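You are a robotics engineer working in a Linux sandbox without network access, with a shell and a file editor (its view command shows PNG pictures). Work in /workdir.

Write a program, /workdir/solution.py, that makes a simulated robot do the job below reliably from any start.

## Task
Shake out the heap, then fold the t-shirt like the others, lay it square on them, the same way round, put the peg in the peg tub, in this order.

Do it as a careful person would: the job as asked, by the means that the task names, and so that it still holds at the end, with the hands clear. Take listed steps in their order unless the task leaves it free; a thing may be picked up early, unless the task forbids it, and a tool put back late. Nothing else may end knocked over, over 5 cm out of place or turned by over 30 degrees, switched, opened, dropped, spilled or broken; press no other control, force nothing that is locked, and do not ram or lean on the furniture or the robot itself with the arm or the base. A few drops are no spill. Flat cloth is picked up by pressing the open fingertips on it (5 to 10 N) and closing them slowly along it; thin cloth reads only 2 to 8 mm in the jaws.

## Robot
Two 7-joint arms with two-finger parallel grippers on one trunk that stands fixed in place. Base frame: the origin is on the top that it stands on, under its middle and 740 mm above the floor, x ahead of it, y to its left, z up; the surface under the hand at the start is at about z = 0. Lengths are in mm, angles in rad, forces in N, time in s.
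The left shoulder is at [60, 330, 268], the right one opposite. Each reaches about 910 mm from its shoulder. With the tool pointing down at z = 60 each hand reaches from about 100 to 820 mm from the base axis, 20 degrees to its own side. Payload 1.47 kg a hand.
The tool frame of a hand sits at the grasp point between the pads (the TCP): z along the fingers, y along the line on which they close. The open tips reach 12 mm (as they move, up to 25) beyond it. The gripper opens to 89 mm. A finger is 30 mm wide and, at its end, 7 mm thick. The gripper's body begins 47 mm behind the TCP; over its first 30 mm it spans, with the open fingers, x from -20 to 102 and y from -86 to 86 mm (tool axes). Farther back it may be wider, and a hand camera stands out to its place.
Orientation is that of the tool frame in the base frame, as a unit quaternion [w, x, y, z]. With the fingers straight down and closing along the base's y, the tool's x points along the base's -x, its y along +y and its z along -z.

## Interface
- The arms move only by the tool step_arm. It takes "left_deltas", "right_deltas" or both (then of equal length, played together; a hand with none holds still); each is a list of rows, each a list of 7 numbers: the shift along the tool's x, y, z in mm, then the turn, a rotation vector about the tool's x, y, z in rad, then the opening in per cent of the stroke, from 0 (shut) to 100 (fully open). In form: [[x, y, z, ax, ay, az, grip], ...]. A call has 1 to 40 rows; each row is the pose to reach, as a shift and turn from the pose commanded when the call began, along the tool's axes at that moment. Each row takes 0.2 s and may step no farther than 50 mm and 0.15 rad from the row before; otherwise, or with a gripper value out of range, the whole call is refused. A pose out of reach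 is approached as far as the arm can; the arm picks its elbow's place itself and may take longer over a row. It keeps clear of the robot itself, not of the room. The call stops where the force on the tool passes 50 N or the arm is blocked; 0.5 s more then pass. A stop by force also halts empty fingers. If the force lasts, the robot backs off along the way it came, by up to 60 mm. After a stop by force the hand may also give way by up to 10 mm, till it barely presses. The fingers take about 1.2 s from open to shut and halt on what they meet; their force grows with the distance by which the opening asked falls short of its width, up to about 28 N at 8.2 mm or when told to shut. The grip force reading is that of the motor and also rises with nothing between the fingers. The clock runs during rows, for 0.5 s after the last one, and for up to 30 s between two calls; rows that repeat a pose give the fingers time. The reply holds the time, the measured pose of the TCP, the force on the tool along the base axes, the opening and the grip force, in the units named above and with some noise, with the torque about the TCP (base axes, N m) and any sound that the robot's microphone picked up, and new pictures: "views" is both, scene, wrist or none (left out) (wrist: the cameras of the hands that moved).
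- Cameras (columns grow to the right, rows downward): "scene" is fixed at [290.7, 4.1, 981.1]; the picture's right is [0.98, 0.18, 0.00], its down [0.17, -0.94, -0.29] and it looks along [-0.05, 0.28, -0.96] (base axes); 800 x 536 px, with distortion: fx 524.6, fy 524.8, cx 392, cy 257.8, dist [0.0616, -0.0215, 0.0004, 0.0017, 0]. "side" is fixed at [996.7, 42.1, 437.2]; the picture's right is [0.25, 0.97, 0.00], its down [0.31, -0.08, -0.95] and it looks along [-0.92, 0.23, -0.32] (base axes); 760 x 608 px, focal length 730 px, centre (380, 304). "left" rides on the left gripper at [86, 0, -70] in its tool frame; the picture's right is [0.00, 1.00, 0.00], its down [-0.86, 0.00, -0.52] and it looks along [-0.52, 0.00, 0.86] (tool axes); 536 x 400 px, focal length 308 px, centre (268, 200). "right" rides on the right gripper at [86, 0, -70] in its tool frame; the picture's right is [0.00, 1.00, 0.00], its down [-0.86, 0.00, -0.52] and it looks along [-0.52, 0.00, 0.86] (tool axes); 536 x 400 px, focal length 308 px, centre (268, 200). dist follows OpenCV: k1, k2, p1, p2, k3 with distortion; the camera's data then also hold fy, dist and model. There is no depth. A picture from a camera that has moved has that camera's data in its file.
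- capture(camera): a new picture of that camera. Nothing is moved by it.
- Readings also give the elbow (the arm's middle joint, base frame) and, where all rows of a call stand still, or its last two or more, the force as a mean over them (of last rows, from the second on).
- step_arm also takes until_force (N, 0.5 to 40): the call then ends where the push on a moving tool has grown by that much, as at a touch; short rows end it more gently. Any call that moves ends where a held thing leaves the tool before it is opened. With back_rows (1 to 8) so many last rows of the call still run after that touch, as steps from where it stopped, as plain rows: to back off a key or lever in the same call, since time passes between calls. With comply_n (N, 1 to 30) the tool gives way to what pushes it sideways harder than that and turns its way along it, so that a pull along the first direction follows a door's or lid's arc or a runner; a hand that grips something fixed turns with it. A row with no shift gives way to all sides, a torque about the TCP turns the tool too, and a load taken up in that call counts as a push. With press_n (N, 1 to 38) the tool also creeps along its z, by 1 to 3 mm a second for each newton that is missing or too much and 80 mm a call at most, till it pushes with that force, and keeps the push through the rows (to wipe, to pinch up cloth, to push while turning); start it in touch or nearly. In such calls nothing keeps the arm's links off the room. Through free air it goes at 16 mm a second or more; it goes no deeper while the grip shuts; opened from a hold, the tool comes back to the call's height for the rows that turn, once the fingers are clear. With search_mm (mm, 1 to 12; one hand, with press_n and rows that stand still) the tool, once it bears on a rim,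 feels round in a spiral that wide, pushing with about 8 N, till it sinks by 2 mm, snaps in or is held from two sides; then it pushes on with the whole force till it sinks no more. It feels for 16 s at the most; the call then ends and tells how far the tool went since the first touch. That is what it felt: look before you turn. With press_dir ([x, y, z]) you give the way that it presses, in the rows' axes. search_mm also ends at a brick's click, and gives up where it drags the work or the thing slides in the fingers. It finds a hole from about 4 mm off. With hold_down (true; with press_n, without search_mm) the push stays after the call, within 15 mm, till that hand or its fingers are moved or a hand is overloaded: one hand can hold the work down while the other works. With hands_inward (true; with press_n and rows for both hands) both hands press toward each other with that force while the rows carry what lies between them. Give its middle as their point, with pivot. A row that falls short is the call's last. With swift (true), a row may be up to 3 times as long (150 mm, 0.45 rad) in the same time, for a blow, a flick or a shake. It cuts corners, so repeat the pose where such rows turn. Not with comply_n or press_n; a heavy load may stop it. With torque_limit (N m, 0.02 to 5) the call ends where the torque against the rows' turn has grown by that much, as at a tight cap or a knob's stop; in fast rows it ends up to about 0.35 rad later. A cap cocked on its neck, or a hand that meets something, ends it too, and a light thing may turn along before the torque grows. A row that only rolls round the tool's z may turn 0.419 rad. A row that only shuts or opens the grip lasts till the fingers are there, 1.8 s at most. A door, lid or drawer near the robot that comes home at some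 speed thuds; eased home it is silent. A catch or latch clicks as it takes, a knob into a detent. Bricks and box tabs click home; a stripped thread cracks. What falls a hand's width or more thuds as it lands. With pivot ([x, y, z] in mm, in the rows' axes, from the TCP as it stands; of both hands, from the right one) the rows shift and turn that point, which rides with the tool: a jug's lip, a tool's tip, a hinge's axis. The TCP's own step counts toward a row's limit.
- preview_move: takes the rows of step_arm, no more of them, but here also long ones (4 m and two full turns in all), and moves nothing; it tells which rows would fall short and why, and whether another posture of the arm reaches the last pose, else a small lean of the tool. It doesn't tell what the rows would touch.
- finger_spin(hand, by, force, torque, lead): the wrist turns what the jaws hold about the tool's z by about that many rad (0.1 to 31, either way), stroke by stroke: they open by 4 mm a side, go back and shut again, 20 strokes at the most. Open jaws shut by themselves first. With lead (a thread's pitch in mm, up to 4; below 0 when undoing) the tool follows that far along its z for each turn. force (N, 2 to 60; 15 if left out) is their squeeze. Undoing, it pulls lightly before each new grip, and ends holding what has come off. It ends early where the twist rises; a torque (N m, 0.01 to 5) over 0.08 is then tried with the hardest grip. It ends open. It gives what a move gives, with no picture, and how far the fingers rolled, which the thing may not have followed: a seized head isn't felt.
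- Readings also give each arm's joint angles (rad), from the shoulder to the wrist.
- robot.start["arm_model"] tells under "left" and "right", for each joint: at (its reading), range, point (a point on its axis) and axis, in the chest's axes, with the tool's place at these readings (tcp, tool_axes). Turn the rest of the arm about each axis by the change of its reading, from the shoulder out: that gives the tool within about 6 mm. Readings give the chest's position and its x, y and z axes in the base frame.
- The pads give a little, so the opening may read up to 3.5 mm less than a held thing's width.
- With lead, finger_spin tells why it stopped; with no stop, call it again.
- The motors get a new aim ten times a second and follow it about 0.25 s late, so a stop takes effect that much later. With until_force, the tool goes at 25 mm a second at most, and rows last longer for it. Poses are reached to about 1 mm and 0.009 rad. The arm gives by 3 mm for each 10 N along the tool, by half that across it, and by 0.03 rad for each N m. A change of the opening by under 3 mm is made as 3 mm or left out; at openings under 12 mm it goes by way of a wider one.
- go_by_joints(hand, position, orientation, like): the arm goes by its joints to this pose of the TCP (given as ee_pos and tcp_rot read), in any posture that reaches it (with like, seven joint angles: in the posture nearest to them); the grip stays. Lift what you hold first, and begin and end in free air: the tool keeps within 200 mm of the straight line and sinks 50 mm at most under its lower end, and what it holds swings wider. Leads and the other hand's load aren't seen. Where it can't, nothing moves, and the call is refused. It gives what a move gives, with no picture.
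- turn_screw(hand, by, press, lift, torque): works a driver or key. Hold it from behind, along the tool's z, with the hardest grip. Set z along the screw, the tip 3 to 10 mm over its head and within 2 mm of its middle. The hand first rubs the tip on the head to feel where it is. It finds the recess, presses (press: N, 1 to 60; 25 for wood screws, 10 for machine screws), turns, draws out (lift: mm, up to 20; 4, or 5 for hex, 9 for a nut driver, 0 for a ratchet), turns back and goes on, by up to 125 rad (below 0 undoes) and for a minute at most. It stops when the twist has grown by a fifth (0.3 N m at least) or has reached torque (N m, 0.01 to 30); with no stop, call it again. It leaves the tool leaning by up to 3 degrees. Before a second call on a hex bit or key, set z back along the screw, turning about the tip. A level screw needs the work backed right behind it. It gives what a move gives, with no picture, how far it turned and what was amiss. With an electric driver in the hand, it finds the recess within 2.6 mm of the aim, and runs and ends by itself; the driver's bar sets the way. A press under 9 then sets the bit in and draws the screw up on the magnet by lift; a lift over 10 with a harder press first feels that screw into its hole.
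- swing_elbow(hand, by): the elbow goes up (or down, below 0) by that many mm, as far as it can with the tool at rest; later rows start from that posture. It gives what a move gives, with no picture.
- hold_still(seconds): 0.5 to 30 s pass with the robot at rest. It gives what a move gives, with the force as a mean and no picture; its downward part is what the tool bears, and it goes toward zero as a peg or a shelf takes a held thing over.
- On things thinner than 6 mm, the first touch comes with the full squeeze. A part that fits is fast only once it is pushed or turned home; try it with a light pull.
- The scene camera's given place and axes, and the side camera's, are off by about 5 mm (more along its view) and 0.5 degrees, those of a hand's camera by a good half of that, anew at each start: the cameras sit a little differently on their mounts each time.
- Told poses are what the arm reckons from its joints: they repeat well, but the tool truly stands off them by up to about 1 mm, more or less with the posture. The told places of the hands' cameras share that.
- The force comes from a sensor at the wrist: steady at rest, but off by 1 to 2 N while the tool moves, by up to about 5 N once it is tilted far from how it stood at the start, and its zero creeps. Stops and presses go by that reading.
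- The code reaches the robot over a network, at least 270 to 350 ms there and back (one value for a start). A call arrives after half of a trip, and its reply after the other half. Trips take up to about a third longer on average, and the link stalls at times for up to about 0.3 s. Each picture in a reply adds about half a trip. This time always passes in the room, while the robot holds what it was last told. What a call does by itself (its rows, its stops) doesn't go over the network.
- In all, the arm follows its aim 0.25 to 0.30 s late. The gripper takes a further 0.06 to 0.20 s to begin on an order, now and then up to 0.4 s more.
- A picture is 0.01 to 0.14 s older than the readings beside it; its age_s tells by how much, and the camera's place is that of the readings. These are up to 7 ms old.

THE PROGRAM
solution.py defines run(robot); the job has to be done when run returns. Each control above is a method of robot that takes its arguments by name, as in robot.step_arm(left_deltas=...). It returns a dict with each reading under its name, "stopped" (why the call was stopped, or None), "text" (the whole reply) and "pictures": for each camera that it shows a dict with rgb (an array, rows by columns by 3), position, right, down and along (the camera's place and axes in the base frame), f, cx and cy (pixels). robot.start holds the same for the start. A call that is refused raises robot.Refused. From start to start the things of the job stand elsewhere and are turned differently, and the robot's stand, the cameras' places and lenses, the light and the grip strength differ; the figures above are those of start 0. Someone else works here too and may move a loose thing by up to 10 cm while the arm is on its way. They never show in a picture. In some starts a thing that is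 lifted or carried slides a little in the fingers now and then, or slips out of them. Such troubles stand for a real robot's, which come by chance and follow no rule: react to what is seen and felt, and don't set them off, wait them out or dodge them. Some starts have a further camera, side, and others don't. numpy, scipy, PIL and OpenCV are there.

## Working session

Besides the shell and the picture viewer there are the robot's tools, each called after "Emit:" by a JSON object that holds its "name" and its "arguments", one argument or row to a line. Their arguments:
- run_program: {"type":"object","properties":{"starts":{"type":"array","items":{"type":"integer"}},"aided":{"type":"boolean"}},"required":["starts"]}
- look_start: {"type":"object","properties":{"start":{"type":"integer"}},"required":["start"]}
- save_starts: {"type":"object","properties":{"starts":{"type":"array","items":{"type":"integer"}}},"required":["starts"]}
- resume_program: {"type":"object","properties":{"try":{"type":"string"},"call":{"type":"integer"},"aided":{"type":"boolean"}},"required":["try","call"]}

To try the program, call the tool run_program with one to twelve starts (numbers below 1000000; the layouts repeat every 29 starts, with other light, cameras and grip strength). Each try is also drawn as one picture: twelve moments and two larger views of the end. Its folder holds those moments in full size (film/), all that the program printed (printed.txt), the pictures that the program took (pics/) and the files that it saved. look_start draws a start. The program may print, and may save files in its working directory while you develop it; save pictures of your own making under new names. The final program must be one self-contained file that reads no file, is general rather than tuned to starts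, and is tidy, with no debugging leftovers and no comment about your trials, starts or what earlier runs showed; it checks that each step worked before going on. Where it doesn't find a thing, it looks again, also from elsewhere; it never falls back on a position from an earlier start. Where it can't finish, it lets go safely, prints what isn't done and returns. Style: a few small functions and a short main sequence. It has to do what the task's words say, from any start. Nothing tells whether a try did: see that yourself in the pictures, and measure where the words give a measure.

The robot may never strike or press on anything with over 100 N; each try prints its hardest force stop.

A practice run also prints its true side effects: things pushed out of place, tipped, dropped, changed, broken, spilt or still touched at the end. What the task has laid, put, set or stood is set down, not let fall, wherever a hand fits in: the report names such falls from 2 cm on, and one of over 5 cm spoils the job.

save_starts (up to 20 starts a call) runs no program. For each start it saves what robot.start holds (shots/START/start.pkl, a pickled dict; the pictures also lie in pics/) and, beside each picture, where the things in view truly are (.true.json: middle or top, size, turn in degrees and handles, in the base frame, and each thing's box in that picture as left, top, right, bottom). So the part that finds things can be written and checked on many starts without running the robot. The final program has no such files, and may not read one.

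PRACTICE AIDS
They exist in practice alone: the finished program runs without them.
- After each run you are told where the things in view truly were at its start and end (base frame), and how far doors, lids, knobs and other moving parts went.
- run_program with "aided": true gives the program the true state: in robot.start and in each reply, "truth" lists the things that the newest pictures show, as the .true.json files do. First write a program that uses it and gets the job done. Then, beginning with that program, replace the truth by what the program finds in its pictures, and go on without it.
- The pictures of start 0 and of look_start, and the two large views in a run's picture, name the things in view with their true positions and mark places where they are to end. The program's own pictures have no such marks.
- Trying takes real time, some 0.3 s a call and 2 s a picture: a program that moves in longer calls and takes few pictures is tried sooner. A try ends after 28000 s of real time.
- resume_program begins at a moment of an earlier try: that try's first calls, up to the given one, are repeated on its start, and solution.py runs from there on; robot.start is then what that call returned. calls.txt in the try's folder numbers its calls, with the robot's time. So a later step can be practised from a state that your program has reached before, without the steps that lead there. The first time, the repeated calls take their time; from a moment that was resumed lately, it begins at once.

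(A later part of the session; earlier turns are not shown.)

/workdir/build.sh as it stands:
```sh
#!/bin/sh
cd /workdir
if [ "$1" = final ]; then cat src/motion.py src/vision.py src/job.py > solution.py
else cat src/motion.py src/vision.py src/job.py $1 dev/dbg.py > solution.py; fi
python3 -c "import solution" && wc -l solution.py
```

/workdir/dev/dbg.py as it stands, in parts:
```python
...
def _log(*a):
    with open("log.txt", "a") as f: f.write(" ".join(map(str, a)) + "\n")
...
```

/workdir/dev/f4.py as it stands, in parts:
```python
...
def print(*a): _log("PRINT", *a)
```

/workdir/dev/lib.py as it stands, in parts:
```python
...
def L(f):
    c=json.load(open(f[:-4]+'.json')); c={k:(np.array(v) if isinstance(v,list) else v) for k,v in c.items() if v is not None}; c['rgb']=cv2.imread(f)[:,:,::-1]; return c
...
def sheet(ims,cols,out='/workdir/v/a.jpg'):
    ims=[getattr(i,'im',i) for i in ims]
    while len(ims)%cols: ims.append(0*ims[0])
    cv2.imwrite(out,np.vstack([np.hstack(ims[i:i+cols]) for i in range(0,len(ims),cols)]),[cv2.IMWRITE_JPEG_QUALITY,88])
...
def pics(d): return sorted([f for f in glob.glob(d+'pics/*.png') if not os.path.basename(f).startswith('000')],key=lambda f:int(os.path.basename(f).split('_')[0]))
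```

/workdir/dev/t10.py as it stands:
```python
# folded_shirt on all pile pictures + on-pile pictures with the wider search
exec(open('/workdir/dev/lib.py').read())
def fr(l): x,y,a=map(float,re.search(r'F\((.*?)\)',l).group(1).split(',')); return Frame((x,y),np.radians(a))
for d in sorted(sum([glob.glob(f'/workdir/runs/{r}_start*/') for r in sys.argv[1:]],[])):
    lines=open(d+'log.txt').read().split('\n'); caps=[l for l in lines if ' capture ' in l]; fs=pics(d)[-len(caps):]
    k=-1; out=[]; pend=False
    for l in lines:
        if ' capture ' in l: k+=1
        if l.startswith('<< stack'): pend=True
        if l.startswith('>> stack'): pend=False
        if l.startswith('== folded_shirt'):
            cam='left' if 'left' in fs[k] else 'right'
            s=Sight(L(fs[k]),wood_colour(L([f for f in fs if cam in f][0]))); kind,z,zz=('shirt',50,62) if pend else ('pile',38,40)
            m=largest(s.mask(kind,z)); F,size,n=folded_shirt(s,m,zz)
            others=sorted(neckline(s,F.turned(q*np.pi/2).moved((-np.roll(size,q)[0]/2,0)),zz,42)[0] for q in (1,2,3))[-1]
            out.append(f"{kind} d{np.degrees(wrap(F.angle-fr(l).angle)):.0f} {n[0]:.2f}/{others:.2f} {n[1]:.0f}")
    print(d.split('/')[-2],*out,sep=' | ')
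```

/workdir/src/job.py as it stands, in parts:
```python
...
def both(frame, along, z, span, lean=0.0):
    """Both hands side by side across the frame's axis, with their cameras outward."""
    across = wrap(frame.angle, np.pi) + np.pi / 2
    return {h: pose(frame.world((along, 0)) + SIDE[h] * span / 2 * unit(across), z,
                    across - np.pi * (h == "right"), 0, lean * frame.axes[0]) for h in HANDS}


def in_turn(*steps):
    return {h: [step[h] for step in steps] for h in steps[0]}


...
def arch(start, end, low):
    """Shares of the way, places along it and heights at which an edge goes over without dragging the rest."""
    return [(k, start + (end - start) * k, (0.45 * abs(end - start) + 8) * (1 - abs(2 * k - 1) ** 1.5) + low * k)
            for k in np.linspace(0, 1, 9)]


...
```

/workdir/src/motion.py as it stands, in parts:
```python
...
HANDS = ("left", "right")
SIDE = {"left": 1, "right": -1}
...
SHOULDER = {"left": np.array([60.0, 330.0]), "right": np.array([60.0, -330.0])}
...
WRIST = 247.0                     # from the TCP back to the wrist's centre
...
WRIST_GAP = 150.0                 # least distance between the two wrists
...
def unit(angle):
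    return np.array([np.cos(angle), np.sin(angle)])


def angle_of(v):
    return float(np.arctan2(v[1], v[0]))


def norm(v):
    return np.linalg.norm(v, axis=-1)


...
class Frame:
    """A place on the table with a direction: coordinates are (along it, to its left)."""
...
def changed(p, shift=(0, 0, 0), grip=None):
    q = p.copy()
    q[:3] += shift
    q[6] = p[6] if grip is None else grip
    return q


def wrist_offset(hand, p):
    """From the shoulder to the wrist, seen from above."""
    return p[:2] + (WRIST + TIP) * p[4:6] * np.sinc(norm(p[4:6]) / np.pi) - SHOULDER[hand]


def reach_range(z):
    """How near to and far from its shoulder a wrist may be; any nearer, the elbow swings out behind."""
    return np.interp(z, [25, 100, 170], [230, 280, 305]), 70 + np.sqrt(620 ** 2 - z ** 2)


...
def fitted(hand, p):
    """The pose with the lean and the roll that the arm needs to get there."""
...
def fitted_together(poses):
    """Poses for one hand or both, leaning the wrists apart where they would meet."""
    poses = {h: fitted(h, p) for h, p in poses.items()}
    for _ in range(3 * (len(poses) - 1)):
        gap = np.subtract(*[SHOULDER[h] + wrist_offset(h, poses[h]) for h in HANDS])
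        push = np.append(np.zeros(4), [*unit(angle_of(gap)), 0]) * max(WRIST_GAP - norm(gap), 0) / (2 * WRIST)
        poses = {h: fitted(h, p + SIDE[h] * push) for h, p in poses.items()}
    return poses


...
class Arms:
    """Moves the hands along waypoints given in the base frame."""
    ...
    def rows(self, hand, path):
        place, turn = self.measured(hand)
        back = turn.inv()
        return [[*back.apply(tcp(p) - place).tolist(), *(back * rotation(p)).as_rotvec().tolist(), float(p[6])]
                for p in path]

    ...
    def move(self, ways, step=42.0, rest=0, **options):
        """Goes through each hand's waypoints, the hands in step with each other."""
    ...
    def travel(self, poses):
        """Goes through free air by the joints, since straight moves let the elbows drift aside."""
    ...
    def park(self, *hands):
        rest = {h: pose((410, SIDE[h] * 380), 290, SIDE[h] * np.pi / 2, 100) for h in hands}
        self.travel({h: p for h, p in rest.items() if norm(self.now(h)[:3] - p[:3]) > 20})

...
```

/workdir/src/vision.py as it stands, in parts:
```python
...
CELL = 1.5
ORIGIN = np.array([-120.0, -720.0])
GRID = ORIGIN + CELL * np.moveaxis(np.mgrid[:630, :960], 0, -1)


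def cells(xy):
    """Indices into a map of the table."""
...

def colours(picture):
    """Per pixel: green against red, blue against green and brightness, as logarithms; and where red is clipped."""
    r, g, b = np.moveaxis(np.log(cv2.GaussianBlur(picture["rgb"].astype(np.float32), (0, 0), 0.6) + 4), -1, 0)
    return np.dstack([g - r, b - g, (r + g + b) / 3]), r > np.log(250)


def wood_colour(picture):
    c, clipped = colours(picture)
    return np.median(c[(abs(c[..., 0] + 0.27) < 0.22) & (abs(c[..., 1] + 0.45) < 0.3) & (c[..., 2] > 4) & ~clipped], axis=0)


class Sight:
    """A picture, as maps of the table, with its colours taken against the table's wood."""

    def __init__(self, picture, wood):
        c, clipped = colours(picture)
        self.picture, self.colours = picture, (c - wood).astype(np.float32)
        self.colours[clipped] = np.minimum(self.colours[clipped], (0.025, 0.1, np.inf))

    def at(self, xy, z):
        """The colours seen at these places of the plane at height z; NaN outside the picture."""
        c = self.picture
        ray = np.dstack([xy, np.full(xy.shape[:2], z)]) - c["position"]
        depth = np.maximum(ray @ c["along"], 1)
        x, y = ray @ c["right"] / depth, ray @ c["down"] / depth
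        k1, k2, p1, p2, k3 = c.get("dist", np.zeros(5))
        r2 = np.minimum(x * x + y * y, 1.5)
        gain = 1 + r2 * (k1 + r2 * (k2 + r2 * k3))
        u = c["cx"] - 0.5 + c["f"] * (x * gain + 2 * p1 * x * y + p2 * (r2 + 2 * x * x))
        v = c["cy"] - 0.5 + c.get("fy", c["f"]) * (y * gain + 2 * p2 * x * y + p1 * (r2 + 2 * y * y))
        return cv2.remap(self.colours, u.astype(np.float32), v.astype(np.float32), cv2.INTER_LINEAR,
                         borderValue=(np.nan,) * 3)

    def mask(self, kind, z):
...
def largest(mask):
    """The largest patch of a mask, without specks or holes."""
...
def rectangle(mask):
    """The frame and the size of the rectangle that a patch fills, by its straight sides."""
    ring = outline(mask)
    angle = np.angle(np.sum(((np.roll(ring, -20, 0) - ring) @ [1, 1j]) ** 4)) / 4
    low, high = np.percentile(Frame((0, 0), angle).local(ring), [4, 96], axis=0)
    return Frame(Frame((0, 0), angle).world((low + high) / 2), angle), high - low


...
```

View /workdir/v/a.jpg

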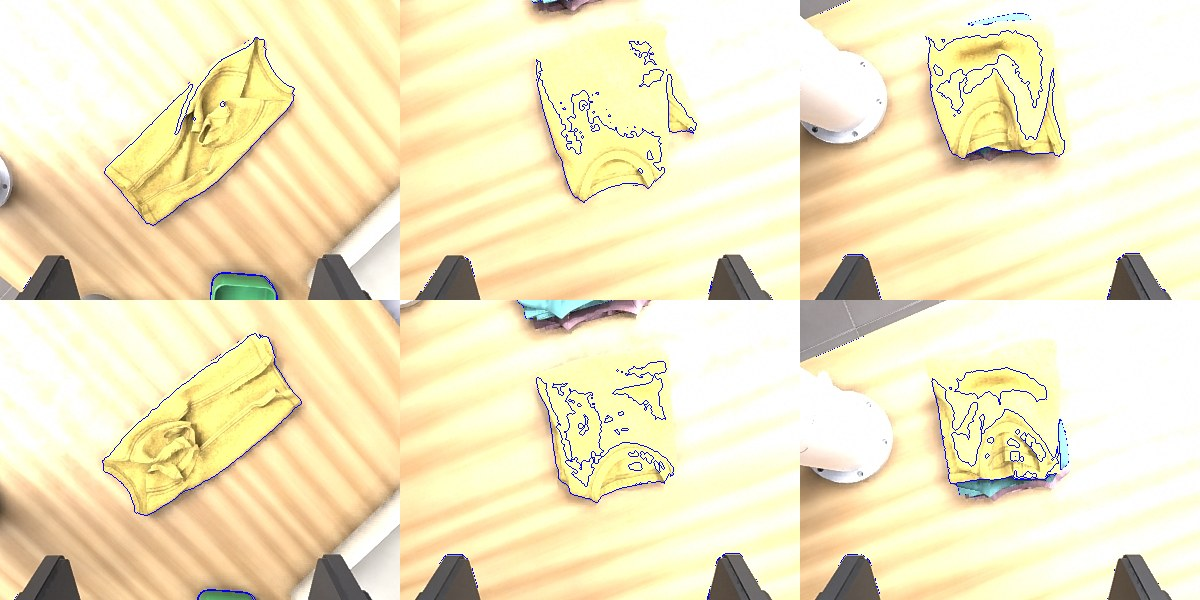

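```bash
cd /workdir && cat > dev/t13.py <<'EOF'
exec(open('/workdir/dev/lib.py').read())
W=[]
for d in sorted(glob.glob('/workdir/runs/03[34]_start*/')+glob.glob('/workdir/runs/041_start*/')+glob.glob('/workdir/runs/051_start*/')):
    W+=[round(float(wood_colour(L([f for f in pics(d) if c in f][0]))[2]),2) for c in ('left','right')]
print(sorted(W)[::6],sorted(W)[-8:])
d='/workdir/runs/051_start161/'; lines=open(d+'log.txt').read().split('\n'); caps=[l for l in lines if ' capture ' in l]; fs=pics(d)[-len(caps):]
k=-1; sel=[]
for l in lines:
    if ' capture ' in l: k+=1
    if l.startswith(('>> drag_up','<< shake_out','<< fold_in_half')) or (l.startswith('== untidiness') and last.startswith('<< stack')): sel.append(fs[k])
    if l.startswith(('<<','==')): last=l
sel=[f for f in sel if 'left' in f]
w=wood_colour(L([f for f in fs if 'left' in f][0]))
ims=[]
for f in sel[:8]:
    p=L(f); g=cv2.GaussianBlur(p['rgb'].astype(np.float32),(0,0),.6)[...,1]>252; im=cv2.imread(f); out=[]
    for A,col in ((.025,None),(.07,(255,0,0)),(.1,(0,0,255)),(.13,None)):
        s=Sight(p,w); s.colours[g,0]=np.minimum(A,(colours(p)[0]-w)[g,0])
        a,b=s.colours[...,0],s.colours[...,1]; m=largest((abs(a)<.3)&(1.6*a-b>.14))
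        if col: cv2.drawContours(im,cv2.findContours(m.astype(np.uint8),cv2.RETR_LIST,cv2.CHAIN_APPROX_NONE)[0],-1,col,1)
        out.append(np.round(rectangle(largest(s.mask('shirt',22)))[1]).tolist())
    print(os.path.basename(f),out); ims.append(im[:280,118:418])
sheet(ims,4)
EOF
python3 dev/t13.py
```

```text
[4.78, 4.88, 4.91, 4.93, 4.97, 4.98, 5.0, 5.01, 5.04, 5.05, 5.07, 5.08, 5.1, 5.11, 5.14, 5.16] [5.14, 5.15, 5.15, 5.15, 5.15, 5.15, 5.16, 5.19]
154_left.png [[329.0, 338.0], [329.0, 339.0], [329.0, 339.0], [328.0, 338.0]]
221_left.png [[166.0, 153.0], [166.0, 155.0], [166.0, 155.0], [180.0, 153.0]]
255_left.png [[159.0, 124.0], [174.0, 166.0], [189.0, 168.0], [233.0, 264.0]]
273_left.png [[165.0, 161.0], [169.0, 165.0], [171.0, 168.0], [188.0, 224.0]]
407_left.png [[323.0, 296.0], [322.0, 302.0], [322.0, 303.0], [326.0, 304.0]]
466_left.png [[169.0, 140.0], [168.0, 145.0], [168.0, 148.0], [168.0, 149.0]]
509_left.png [[142.0, 132.0], [154.0, 147.0], [159.0, 149.0], [227.0, 171.0]]
519_left.png [[152.0, 137.0], [155.0, 150.0], [160.0, 159.0], [164.0, 165.0]]
```

View /workdir/v/a.jpg

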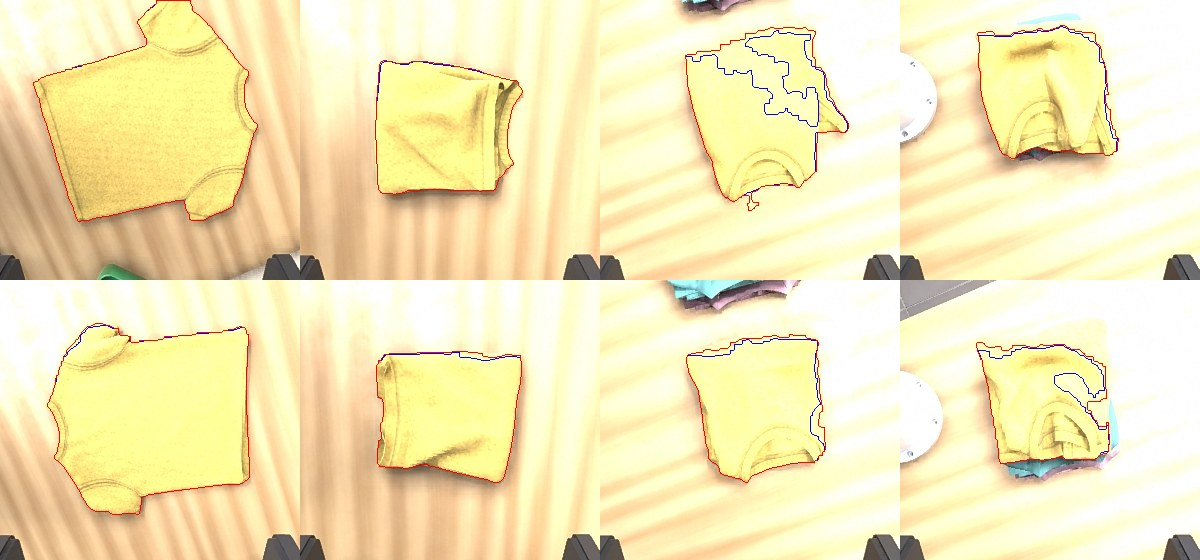

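```bash
cd /workdir && python3 - <<'EOF'
p='src/vision.py'; s=open(p).read()
old=s[s.index("def colours("):s.index("    def at(self")]
new='''def colours(picture):
    """Per pixel: green against red, blue against green and brightness, as logarithms; and how many colours are clipped."""
    r, g, b = np.moveaxis(np.log(cv2.GaussianBlur(picture["rgb"].astype(np.float32), (0, 0), 0.6) + 4), -1, 0)
    return np.dstack([g - r, b - g, (r + g + b) / 3]), (r > np.log(250)) * (1 + (g > np.log(256)))


def wood_colour(picture):
    c, clipped = colours(picture)
    return np.median(c[(abs(c[..., 0] + 0.27) < 0.22) & (abs(c[..., 1] + 0.45) < 0.3) & (c[..., 2] > 4) & (clipped == 0)], axis=0)


class Sight:
    """A picture, as maps of the table, with its colours taken against the table's wood."""

    def __init__(self, picture, wood):
        c, clipped = colours(picture)
        self.picture, self.colours = picture, np.minimum(c - wood, GLARE_LIMITS[clipped]).astype(np.float32)

'''
s=s.replace(old,new)
s=s.replace('''GRID = ORIGIN + CELL * np.moveaxis(np.mgrid[:630, :960], 0, -1)
''','''GRID = ORIGIN + CELL * np.moveaxis(np.mgrid[:630, :960], 0, -1)
# Clipping turns wood yellowish: the most that is believed of a colour with none, red, or red and green clipped
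GLARE_LIMITS = np.array([(np.inf,) * 3, (0.025, 0.1, np.inf), (0.09, 0.1, np.inf)])
''')
open(p,'w').write(s)
p='src/motion.py'; s=open(p).read()
old=s[s.index("        gap = np.subtract("):s.index("        poses = {h: fitted(h, p + SIDE")]
new='''        apart = unit(angle_of(poses["left"] - poses["right"]))
        gap = np.subtract(*[SHOULDER[h] + wrist_offset(h, poses[h]) for h in HANDS]) @ apart
        push = np.array([0, 0, 0, 0, *apart, 0]) * max(WRIST_GAP - gap, 0) / (2 * WRIST)
'''
s=s.replace(old,new)
open(p,'w').write(s)
EOF
cat > dev/f5.py <<'EOF'

def old_together(poses):
    poses = {h: fitted(h, p) for h, p in poses.items()}
    for _ in range(3 * (len(poses) - 1)):
        gap = np.subtract(*[SHOULDER[h] + wrist_offset(h, poses[h]) for h in HANDS])
        push = np.append(np.zeros(4), [*unit(angle_of(gap)), 0]) * max(WRIST_GAP - norm(gap), 0) / (2 * WRIST)
        poses = {h: fitted(h, p + SIDE[h] * push) for h, p in poses.items()}
    return poses
new_together = fitted_together
def run(robot):
    global fitted_together
    arms = Arms(robot); play = arms.play
    def preview(paths, **k):
        n = max(1, -(-len(paths["left"]) // 40))
        r = robot._r.preview_move(**{h + "_deltas": arms.rows(h, p[::n]) for h, p in paths.items()})
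        _log("   PV", len(paths["left"]), r["text"][:260].replace("\n", " | ")); return True
    for x, y, a in ((219, 233, -15), (195, 245, -20), (180, 180, -10), (165, 90, 0), (175, -20, 8), (200, -150, 15), (230, 270, -25)):
        body = Frame((x, y), np.radians(a))
        for name, f in (("old", old_together), ("new", new_together)):
            fitted_together = f; _log("CASE", x, y, a, name)
            ways = in_turn(*[both(body, s, z, 90, k * 0.5) for k, s, z in arch(10, 335 - 37, 28)])
            poses = {h: changed(w[0], grip=38) for h, w in ways.items()}
            ahead = max(0, *(reach_range(160)[0] - norm(wrist_offset(h, p)) for h, p in poses.items()))
            arms.play = play
            arms.travel({h: changed(p, (ahead, 0, 160)) for h, p in poses.items()})
            arms.play = preview
            arms.move({h: [changed(p, (ahead / 2, 0, 110)), changed(p, (0, 0, 60)), p] + ways[h][1:] for h, p in poses.items()})
        arms.play = play; arms.park(*HANDS)
def print(*a): _log("PRINT", *a)
EOF
./build.sh dev/f5.py; python3 dev/t10.py 041 | head -4
```

```text
978 solution.py
041_start100 | pile d-0 0.99/0.39 -6 | shirt d0 0.99/0.35 15
041_start101 | pile d0 0.96/0.37 -4 | shirt d-0 0.99/0.35 2
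041_start102 | pile d-0 0.97/0.36 -4 | shirt d-0 0.99/0.35 8
041_start103 | pile d0 0.96/0.36 -4 | shirt d0 1.00/0.43 22
```

Emit:
{"name": "run_program", "arguments": {
  "starts": [115],
  "aided": true
}}

```text
start 115: the program ran to its end; ended at 131 s after 78 calls; force stops 0; side effects: none; picture: runs/052_start115/film.png
truly, at the start (base frame, mm): yellow t-shirt middle [328.0, 122.0, 32.0], its own corners (two of the hem, then the upper outer ends) [[383.0, 158.0, 2.0], [344.0, 143.0, 2.0], [249.0, 171.0, 4.0], [364.0, 30.0, 1.0]], the middle of its top edge [248.0, 77.0, 9.0], 25% lying open; peg middle [426.0, 432.0, 8.0], turned 92.0 degrees; peg tub top [258.0, 468.0, 4.0], turned 74.0 degrees; folded teal t-shirt middle [418.0, -164.0, 30.0], turned 102.0 degrees; peg tub middle [258.0, 468.0, 25.0], turned 74.0 degrees; folded pink t-shirt middle [409.0, -175.0, 10.0], turned 99.0 degrees
truly, at the end (base frame, mm): yellow t-shirt middle [328.0, 122.0, 32.0], its own corners (two of the hem, then the upper outer ends) [[383.0, 158.0, 2.0], [344.0, 143.0, 2.0], [249.0, 171.0, 4.0], [364.0, 30.0, 1.0]], the middle of its top edge [248.0, 77.0, 9.0], 25% lying open; peg middle [426.0, 432.0, 8.0], turned 92.0 degrees; peg tub top [258.0, 468.0, 4.0], turned 74.0 degrees; peg tub middle [258.0, 468.0, 25.0], turned 74.0 degrees; folded teal t-shirt middle [418.0, -164.0, 30.0], turned 102.0 degrees; folded pink t-shirt middle [409.0, -175.0, 10.0], turned 99.0 degrees
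```

```bash
cd /workdir; grep "CASE\|PV\|REFUSED\|reach\|Error\|leant" runs/052_start115/log.txt | cut -c1-300
```

```text
CASE 219 233 -15 old
   PV 20 right hand would fall short: row 4 (row 4: the arm would meet the other arm; short by 20.0 mm and 0.035 rad; another posture of the arm reaches the last pose)
CASE 219 233 -15 new
   PV 20 every row is in reach
CASE 195 245 -20 old
   PV 23 every row is in reach
CASE 195 245 -20 new
   PV 23 every row is in reach
CASE 180 180 -10 old
   PV 20 every row is in reach
CASE 180 180 -10 new
   PV 20 every row is in reach
CASE 165 90 0 old
REFUSED go_by_joints it found no way there; nothing moved
   PV 20 every row is in reach
CASE 165 90 0 new
REFUSED go_by_joints it found no way there; nothing moved
REFUSED go_by_joints it found no way there; nothing moved
   PV 20 every row is in reach
CASE 175 -20 8 old
REFUSED go_by_joints it found no way there; nothing moved
   PV 20 every row is in reach
CASE 175 -20 8 new
   PV 20 every row is in reach
CASE 200 -150 15 old
   PV 20 every row is in reach
CASE 200 -150 15 new
   PV 20 every row is in reach
CASE 230 270 -25 old
   PV 21 every row is in reach
CASE 230 270 -25 new
   PV 21 every row is in reach
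```

```bash
cd /workdir && cat src/motion.py
```

```text
from contextlib import suppress

import cv2
import numpy as np
from scipy import ndimage
from scipy.spatial.transform import Rotation

HANDS = ("left", "right")
SIDE = {"left": 1, "right": -1}
OTHER = {"left": "right", "right": "left"}
SHOULDER = {"left": np.array([60.0, 330.0]), "right": np.array([60.0, -330.0])}
TIP = 25.0                        # shut fingertips reach this far beyond the TCP
WRIST = 247.0                     # from the TCP back to the wrist's centre
CAMERA = np.array([86.0, 0.0, -70.0])
VIEW_LEAN = 0.33                  # at this lean, what is under the camera shows clear of the fingers
WRIST_GAP = 150.0                 # least distance between the two wrists
WRIST_ROOM = (190, -450), (620, 450)      # where a wrist is clear of the camera's mast and of walls
ROLL_RANGE = 2.8                  # usable wrist roll to either side of the arm's plane

BODY_WIDTH, BODY_LENGTH, SLEEVE_SPAN = 248.0, 338.0, 375.0      # the shirt, lying flat
STRIP = np.array([335.0, 150.0])                                # length and width with its sides folded in
FOLDED = np.array([176.0, 161.0])                               # and folded like those on the pile
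NEAT = np.array([25.0, 25.0, 18.0])                             # limits for size, edges and parts sticking out
PILE_HEIGHT, PEG_LENGTH = 40.0, 72.0
PATIENCE = 2400.0                 # seconds after which the shirt is not shaken out again


class Trouble(Exception):
    """A step did not work out."""


# ---------------------------------------------------------------- geometry

def unit(angle):
    return np.array([np.cos(angle), np.sin(angle)])


def angle_of(v):
    return float(np.arctan2(v[1], v[0]))


def norm(v):
    return np.linalg.norm(v, axis=-1)


def wrap(angle, period=2 * np.pi):
    return (angle + period / 2) % period - period / 2


class Frame:
    """A place on the table with a direction: coordinates are (along it, to its left)."""

    def __init__(self, origin, angle):
        self.origin, self.angle = np.array(origin, float), angle
        self.axes = np.array([unit(angle), unit(angle + np.pi / 2)])

    def world(self, local):
        return self.origin + np.asarray(local, float) @ self.axes

    def local(self, xy):
        return (xy - self.origin) @ self.axes.T

    def moved(self, local):
        return Frame(self.world(local), self.angle)

    def turned(self, angle):
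        return Frame(self.origin, self.angle + angle)


def pose(xy, z, heading, grip, lean=(0.0, 0.0)):
    """A hand's state: fingertips' place, direction of the tool's x, way the wrist tips, opening."""
    return np.array([xy[0], xy[1], z, heading, lean[0], lean[1], grip], float)


def rotation(p):
    return Rotation.from_rotvec([-p[5], p[4], 0]) * Rotation.from_euler("xz", [np.pi, p[3]])


def tcp(p):
    return p[:3] - rotation(p).apply([0, 0, TIP])


def changed(p, shift=(0, 0, 0), grip=None):
    q = p.copy()
    q[:3] += shift
    q[6] = p[6] if grip is None else grip
    return q


def wrist_offset(hand, p):
    """From the shoulder to the wrist, seen from above."""
    return p[:2] + (WRIST + TIP) * p[4:6] * np.sinc(norm(p[4:6]) / np.pi) - SHOULDER[hand]


def reach_range(z):
    """How near to and far from its shoulder a wrist may be; any nearer, the elbow swings out behind."""
    return np.interp(z, [25, 100, 170], [230, 280, 305]), 70 + np.sqrt(620 ** 2 - z ** 2)


def strain(hand, p):
    """Zero for a pose that the arm takes with ease, else about the millimetres that it is out."""
    out = wrist_offset(hand, p)
    near, far = reach_range(p[2])
    roll = abs(p[3] - angle_of(out))
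    crowded = max(260 - norm(p[:2] - SHOULDER[OTHER[hand]]), 0)
    return max(near - norm(out), norm(out) - far, 0) + 200 * max(roll - ROLL_RANGE, 0) + crowded


def fitted(hand, p):
    """The pose with the lean and the roll that the arm needs to get there."""
    q, out = p.copy(), wrist_offset(hand, p)
    plane = angle_of(out)
    q[4:6] += unit(plane) * (np.clip(norm(out), *reach_range(p[2])) - norm(out)) / WRIST
    q[3] = np.clip(q[3], plane - ROLL_RANGE, plane + ROLL_RANGE)
    return q


def fitted_together(poses):
    """Poses for one hand or both, leaning the wrists apart where they would meet."""
    poses = {h: fitted(h, p) for h, p in poses.items()}
    for _ in range(3 * (len(poses) - 1)):
        apart = unit(angle_of(poses["left"] - poses["right"]))
        gap = np.subtract(*[SHOULDER[h] + wrist_offset(h, poses[h]) for h in HANDS]) @ apart
        push = np.array([0, 0, 0, 0, *apart, 0]) * max(WRIST_GAP - gap, 0) / (2 * WRIST)
        poses = {h: fitted(h, p + SIDE[h] * push) for h, p in poses.items()}
    return poses


def posture(hand, p):
    """Rough joint angles for a pose, with the elbow in the upright plane through shoulder and wrist."""
    plane = angle_of(wrist_offset(hand, p))
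    return [-SIDE[hand] * plane, 0.0, 0.0, 2.0, 0.0, 1.4, float(SIDE[hand] * (p[3] - plane))]


def view_pose(xy, height, heading, offset=(0.0, 0.0)):
    """The pose that puts the hand's camera at xy + offset and shows xy clear of the fingers."""
    u = unit(heading)
    p = pose((0, 0), 0, heading, 100, (np.arctan(u @ offset / height) - VIEW_LEAN) * u)
    p[:3] = np.append(xy + offset, height) + rotation(p).apply([0, 0, TIP] - CAMERA)
    return p


# ---------------------------------------------------------------- arms

class Arms:
    """Moves the hands along waypoints given in the base frame."""

    def __init__(self, robot):
        self.robot, self.reply = robot, robot.start
        self.grip = {h: 100.0 if self.width(h) > 12 else 0.0 for h in HANDS}

    def width(self, hand):
        return self.reply[hand + "_width"]

    def measured(self, hand):
        w, x, y, z = self.reply[hand + "_tcp_rot"]
        return np.array(self.reply[hand + "_ee_pos"], float), Rotation.from_quat([x, y, z, w])

    def now(self, hand):
        place, turn = self.measured(hand)
        up = -turn.apply([0, 0, 1])
        tip = place - TIP * up
        p = pose(tip, tip[2], 0, self.grip[hand], unit(angle_of(up)) * np.arccos(np.clip(up[2], -1, 1)))
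        heading = angle_of((Rotation.from_rotvec([p[5], -p[4], 0]) * turn).apply([1, 0, 0]))
        rough = angle_of(wrist_offset(hand, p)) + SIDE[hand] * self.reply[hand + "_joint angles"][6]
        p[3] = rough + wrap(heading - rough)
        return p

    def rows(self, hand, path):
        place, turn = self.measured(hand)
        back = turn.inv()
        return [[*back.apply(tcp(p) - place).tolist(), *(back * rotation(p)).as_rotvec().tolist(), float(p[6])]
                for p in path]

    def play(self, paths, **options):
        """Runs one pose a row; tells whether the hands got to the end."""
        for first in range(0, len(next(iter(paths.values()))), 40):
            part = {h: path[first:first + 40] for h, path in paths.items()}
            try:
                self.reply = self.robot.step_arm(**{h + "_deltas": self.rows(h, p) for h, p in part.items()},
                                                 views="none", **options)
            except self.robot.Refused:
                return False
            self.grip.update({h: p[-1][6] for h, p in part.items()})
            if self.reply["stopped"] or "out of reach" in self.reply["text"]:
                return False
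        return True

    def move(self, ways, step=42.0, rest=0, **options):
        """Goes through each hand's waypoints, the hands in step with each other."""
        paths = {h: [self.now(h)] for h in ways}
        for goals in zip(*ways.values()):
            lines = np.linspace([paths[h][-1] for h in ways], goals, 21)
            fine = np.stack([lines[0]] + [list(fitted_together(dict(zip(ways, ps))).values()) for ps in lines[1:]], 1)
            change = np.diff(fine, axis=1)
            cost = np.maximum(norm(change[..., :3]) / step, norm(change[..., 3:6]) / 0.13).max(axis=0)
            spent = np.append(0, np.cumsum(cost + 1e-6))
            marks = np.linspace(0, spent[-1], int(spent[-1]) + 2)[1:]
            for h, line, goal in zip(ways, fine, goals):
                paths[h] += [np.append([np.interp(m, spent, c) for c in line.T[:6]], goal[6]) for m in marks]
        return self.play({h: path[1:] + path[-1:] * rest for h, path in paths.items()}, **options)

    def go(self, ways, **options):
        if not self.move(ways, **options):
            raise Trouble(self.reply["stopped"] or "a pose is out of reach")

    def travel(self, poses):
        """Goes through free air by the joints, since straight moves let the elbows drift aside."""
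        for hand, p in sorted(fitted_together(poses).items(), key=lambda item: SIDE[item[0]] * self.now(item[0])[1]):
            with suppress(self.robot.Refused):
                self.reply = self.robot.go_by_joints(hand=hand, position=tcp(p).tolist(), like=posture(hand, p),
                                                     orientation=np.roll(rotation(p).as_quat(), 1).tolist())
        if poses:
            self.move({h: [p] for h, p in poses.items()}, rest=2)

    def park(self, *hands):
        rest = {h: pose((410, SIDE[h] * 380), 290, SIDE[h] * np.pi / 2, 100) for h in hands}
        self.travel({h: p for h, p in rest.items() if norm(self.now(h)[:3] - p[:3]) > 20})

    def choose(self, ways, cost=lambda way: 0):
        """The hand and the way that are easiest to take; the other hand makes room."""
        def effort(hand, way):
            p = now[hand]
            travel = 0.04 * norm(way[0][:2] - p[:2]) + 8 * (abs(way[0][3] - p[3]) + abs(way[-1][3] - way[0][3]))
            return max(strain(hand, q) for q in way) + travel + cost(way)
        now = {h: self.now(h) for h in HANDS}
        hand, way = min(((h, way) for h in HANDS for way in ways), key=lambda option: effort(*option))
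        self.park(OTHER[hand])
        return hand, way

    def pinch(self, poses, thickness=0.0):
        """Presses the open fingertips on the cloth and closes them slowly; tells whether all hold some."""
        ahead = max(0, *(reach_range(160)[0] - norm(wrist_offset(h, p)) for h, p in poses.items()))
        self.travel({h: changed(p, (ahead, 0, 160)) for h, p in poses.items()})
        self.go({h: [changed(p, (ahead / 2, 0, 110 + thickness)), changed(p, (0, 0, 60 + thickness))] for h, p in poses.items()})
        self.move({h: [changed(p, (0, 0, 6 + thickness))] for h, p in poses.items()}, step=12, until_force=10)
        if max(self.now(h)[2] for h in poses) > 28 + thickness:
            raise Trouble("something is in the way of a hand")
        opening = max(p[6] for p in poses.values())
        grips = [opening] * 3 + list(np.arange(opening - 7, 14, -7)) + [0, 0]
        self.play({h: [changed(self.now(h), grip=g) for g in grips] for h in poses}, press_n=7)
        return self.holding(*poses)

    def holding(self, *hands):
        return all(self.grip[h] == 0 and self.width(h) > 0.8 for h in hands)

    def release(self, *hands, opening=30, sweep=(0, 0, 0)):
        """Opens the fingers a little, strokes the cloth's end flat by sweep and takes the hands up."""
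        def way(p):
            swept = changed(p, sweep)
            out = changed(swept, rotation(p).apply([0, 0, -50]))
            return [p, p, swept, out, changed(out, (0, 0, 80))]
        self.move({h: way(changed(self.now(h), grip=opening)) for h in hands}, step=25)
```

```bash
cd /workdir && cat src/vision.py
```

```text
# ---------------------------------------------------------------- pictures

CELL = 1.5
ORIGIN = np.array([-120.0, -720.0])
GRID = ORIGIN + CELL * np.moveaxis(np.mgrid[:630, :960], 0, -1)
# Clipping turns wood yellowish: the most that is believed of a colour with none, red, or red and green clipped
GLARE_LIMITS = np.array([(np.inf,) * 3, (0.025, 0.1, np.inf), (0.09, 0.1, np.inf)])


def cells(xy):
    """Indices into a map of the table."""
    index = np.round((xy - ORIGIN) / CELL).astype(int)
    return tuple(np.moveaxis(np.clip(index, 0, np.array(GRID.shape[:2]) - 1), -1, 0))


def colours(picture):
    """Per pixel: green against red, blue against green and brightness, as logarithms; and how many colours are clipped."""
    r, g, b = np.moveaxis(np.log(cv2.GaussianBlur(picture["rgb"].astype(np.float32), (0, 0), 0.6) + 4), -1, 0)
    return np.dstack([g - r, b - g, (r + g + b) / 3]), (r > np.log(250)) * (1 + (g > np.log(256)))


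def wood_colour(picture):
    c, clipped = colours(picture)
    return np.median(c[(abs(c[..., 0] + 0.27) < 0.22) & (abs(c[..., 1] + 0.45) < 0.3) & (c[..., 2] > 4) & (clipped == 0)], axis=0)


class Sight:
    """A picture, as maps of the table, with its colours taken against the table's wood."""

    def __init__(self, picture, wood):
        c, clipped = colours(picture)
        self.picture, self.colours = picture, np.minimum(c - wood, GLARE_LIMITS[clipped]).astype(np.float32)

    def at(self, xy, z):
        """The colours seen at these places of the plane at height z; NaN outside the picture."""
        c = self.picture
        ray = np.dstack([xy, np.full(xy.shape[:2], z)]) - c["position"]
        depth = np.maximum(ray @ c["along"], 1)
        x, y = ray @ c["right"] / depth, ray @ c["down"] / depth
        k1, k2, p1, p2, k3 = c.get("dist", np.zeros(5))
        r2 = np.minimum(x * x + y * y, 1.5)
        gain = 1 + r2 * (k1 + r2 * (k2 + r2 * k3))
        u = c["cx"] - 0.5 + c["f"] * (x * gain + 2 * p1 * x * y + p2 * (r2 + 2 * x * x))
        v = c["cy"] - 0.5 + c.get("fy", c["f"]) * (y * gain + 2 * p2 * x * y + p1 * (r2 + 2 * y * y))
        return cv2.remap(self.colours, u.astype(np.float32), v.astype(np.float32), cv2.INTER_LINEAR,
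                         borderValue=(np.nan,) * 3)

    def mask(self, kind, z):
        a, b, light = np.moveaxis(self.at(GRID, z), -1, 0)
        yellow = 1.6 * a - b
        return {"table": (abs(a) < 0.3) & (yellow > -0.1) & (b < 0.15) & (light > -1.3),
                "shirt": (abs(a) < 0.3) & (yellow > 0.14),
                "pile": (a > 0.38) & (b > 0.12) & (light > -1.3),
                "tub": (a > 0.45) & (b < 0.1),
                "peg": (a < -0.15) & (yellow < -0.35)}[kind]


def largest(mask):
    """The largest patch of a mask, without specks or holes."""
    mask = cv2.morphologyEx(mask.astype(np.uint8), cv2.MORPH_OPEN, np.ones((3, 3)))
    labels, count = ndimage.label(cv2.morphologyEx(mask, cv2.MORPH_CLOSE, np.ones((7, 7))))
    if not count:
        return labels > 0
    return ndimage.binary_fill_holes(labels == 1 + np.argmax(np.bincount(labels.ravel())[1:]))


def area(mask):
    return mask.sum() * CELL ** 2


def outline(mask):
    """Points a millimetre apart round a patch, counter-clockwise."""
    ring = max(cv2.findContours(mask.astype(np.uint8), cv2.RETR_EXTERNAL, cv2.CHAIN_APPROX_NONE)[0], key=len)
    ring = ndimage.gaussian_filter1d(ORIGIN + CELL * ring[:, 0, ::-1], 1, axis=0, mode="wrap")
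    along = np.append(0, np.cumsum(norm(np.diff(ring, axis=0, append=ring[:1]))))
    return np.stack([np.interp(np.arange(along[-1]), along[:-1], c, period=along[-1]) for c in ring.T], -1)


def turning(ring, reach):
    """How sharply the outline turns at each point, between chords of that length."""
    ahead, behind = (np.roll(ring, -reach, 0) - ring) @ [1, 1j], (ring - np.roll(ring, reach, 0)) @ [1, 1j]
    return np.angle(ahead / behind)


def corners(ring, reach):
    turn = turning(ring, reach)
    return np.flatnonzero((turn == ndimage.maximum_filter1d(turn, 25, mode="wrap")) & (turn > 0.5))


def middle(mask):
    return (GRID[mask].min(axis=0) + GRID[mask].max(axis=0)) / 2


def deepest(mask):
    return GRID.reshape(-1, 2)[ndimage.distance_transform_edt(mask).argmax()]


def rectangle(mask):
    """The frame and the size of the rectangle that a patch fills, by its straight sides."""
    ring = outline(mask)
    angle = np.angle(np.sum(((np.roll(ring, -20, 0) - ring) @ [1, 1j]) ** 4)) / 4
    low, high = np.percentile(Frame((0, 0), angle).local(ring), [4, 96], axis=0)
    return Frame(Frame((0, 0), angle).world((low + high) / 2), angle), high - low


def neckline(sight, collar, z, aside=15):
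    """How clearly the low arc of a front neckline shows, and how far aside; the frame points in from the collar."""
    light = np.nan_to_num(sight.at(collar.world(np.moveaxis(np.mgrid[:90, -90:91], 0, -1)), z)[..., 2])
    dark = np.clip(ndimage.gaussian_filter(light, 4) - ndimage.gaussian_filter(light, 1), -0.04, 0.04) / 0.04
    t, shifts = np.linspace(-0.9, 0.9, 25), np.arange(-aside, aside + 1, 3)
    fits = np.array([max(ndimage.map_coordinates(dark, [depth - bow * (1 - np.cos(t)), 90 + shift + 42 * np.sin(t)], order=1).mean()
                         for depth in range(36, 68) for bow in (30, 45, 60)) for shift in shifts])
    return fits.max(), shifts[fits > fits.max() - 0.05].mean()


def folded_shirt(sight, mask, z):
    """A folded shirt's frame (pointing away from its collar), its length and width, and its neckline."""
    frame, size = rectangle(mask)
    ways = [(frame.turned(k * np.pi / 2), np.roll(size, k)) for k in range(4)]
    necks = [neckline(sight, way.moved((-size[0] / 2, 0)), z, 42) for way, size in ways]
    return (*ways[necks.index(max(necks))], max(necks))


def find_hem(mask):
    """The two corners of the hem (the body lies to the left of them), or None."""
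    ring = outline(mask)
    skew, found = abs(turning(ring, 45) - np.pi / 2), corners(ring, 14)
    best, hem = 42, None
    for i in found:
        for j in found:
            edge = np.roll(ring, -i, 0)[:(j - i) % len(ring) + 1]
            span = norm(edge[-1] - edge[0])
            bulge = abs(Frame(edge[0], angle_of(edge[-1] - edge[0])).local(edge)[:, 1]).max()
            cost = bulge + abs(span - BODY_WIDTH) / 3 + 30 * min(skew[i], skew[j]) + 10 * max(skew[i], skew[j])
            if cost < best and abs(span - BODY_WIDTH) < 45:
                best, hem = cost, ring[[i, j]]
    return hem if area(mask) > BODY_WIDTH * BODY_LENGTH / 2 else None


def edges(frame, mask, stations):
    """Where a patch ends to the right and to the left of the frame's axis, at each station along it."""
    u, v = frame.local(GRID[mask]).T
    cuts = [v[abs(u - s) < 2] for s in stations]
    return np.array([(c.min(), c.max()) if len(c) else (0, 0) for c in cuts], float)


def untidiness(mask, frame, size):
    """How far a patch's size and edges are from this rectangle's, and how far a part sticks out of a side."""
    points = frame.local(GRID[mask])
    low, high = points.min(axis=0), points.max(axis=0)
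    right, left = np.percentile(abs(edges(frame, mask, np.linspace(-0.4, 0.4, 17) * size[0])), 60, axis=0)
    return abs(high - low - size).max(), abs(np.array([low + size / 2, high - size / 2])).max(), max(-low[1] - right, high[1] - left)


def body_frame(mask, rough):
    """From the middle of the hem along the middle of the body."""
    stations = np.arange(25, 165, 10)
    slope, shift = np.polyfit(stations, edges(rough, mask, stations).mean(axis=1), 1)
    frame = rough.moved((0, shift)).turned(np.arctan(slope))
    u, v = frame.local(GRID[mask]).T
    return frame.moved((np.percentile(u[abs(v) < 30], 0.3) if (abs(v) < 30).any() else 0, 0))


def tip_pairs(masks):
    """Pairs of the cloth's corners that lie on the table, the sharpest and farthest apart first; then blunt places."""
    ring = outline(largest(np.sum(masks, axis=0) >= len(masks) - 1))
    votes = [(np.clip(turning(r, 8), 0, 1.4) * (norm(ring[:, None] - r) < 7)).max(axis=1) for r in map(outline, masks)]
    sharp = ndimage.gaussian_filter1d(np.sort(votes, axis=0)[1:].mean(axis=0), 3, mode="wrap")
    found = corners(ring, 12)
    pairs = [(norm(ring[i] - ring[j]) + 60 * (sharp[i] + sharp[j]), i, j) for i in found for j in found if i < j]
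    pairs += [(60 * sharp[i] - abs(norm(ring[i] - ring[j]) - 200), i, j) for i in found for j in range(0, len(ring), 20)]
    return [ring[[i, j]] for _, i, j in sorted(pairs, reverse=True)]


def inside_corner(mask, corner, depth):
    """The place that deep in the cloth from one of its corners."""
    near = GRID[mask][norm(GRID[mask] - corner) < 35]
    return corner + depth * unit(angle_of(near.mean(axis=0) - corner)) if len(near) else corner
```

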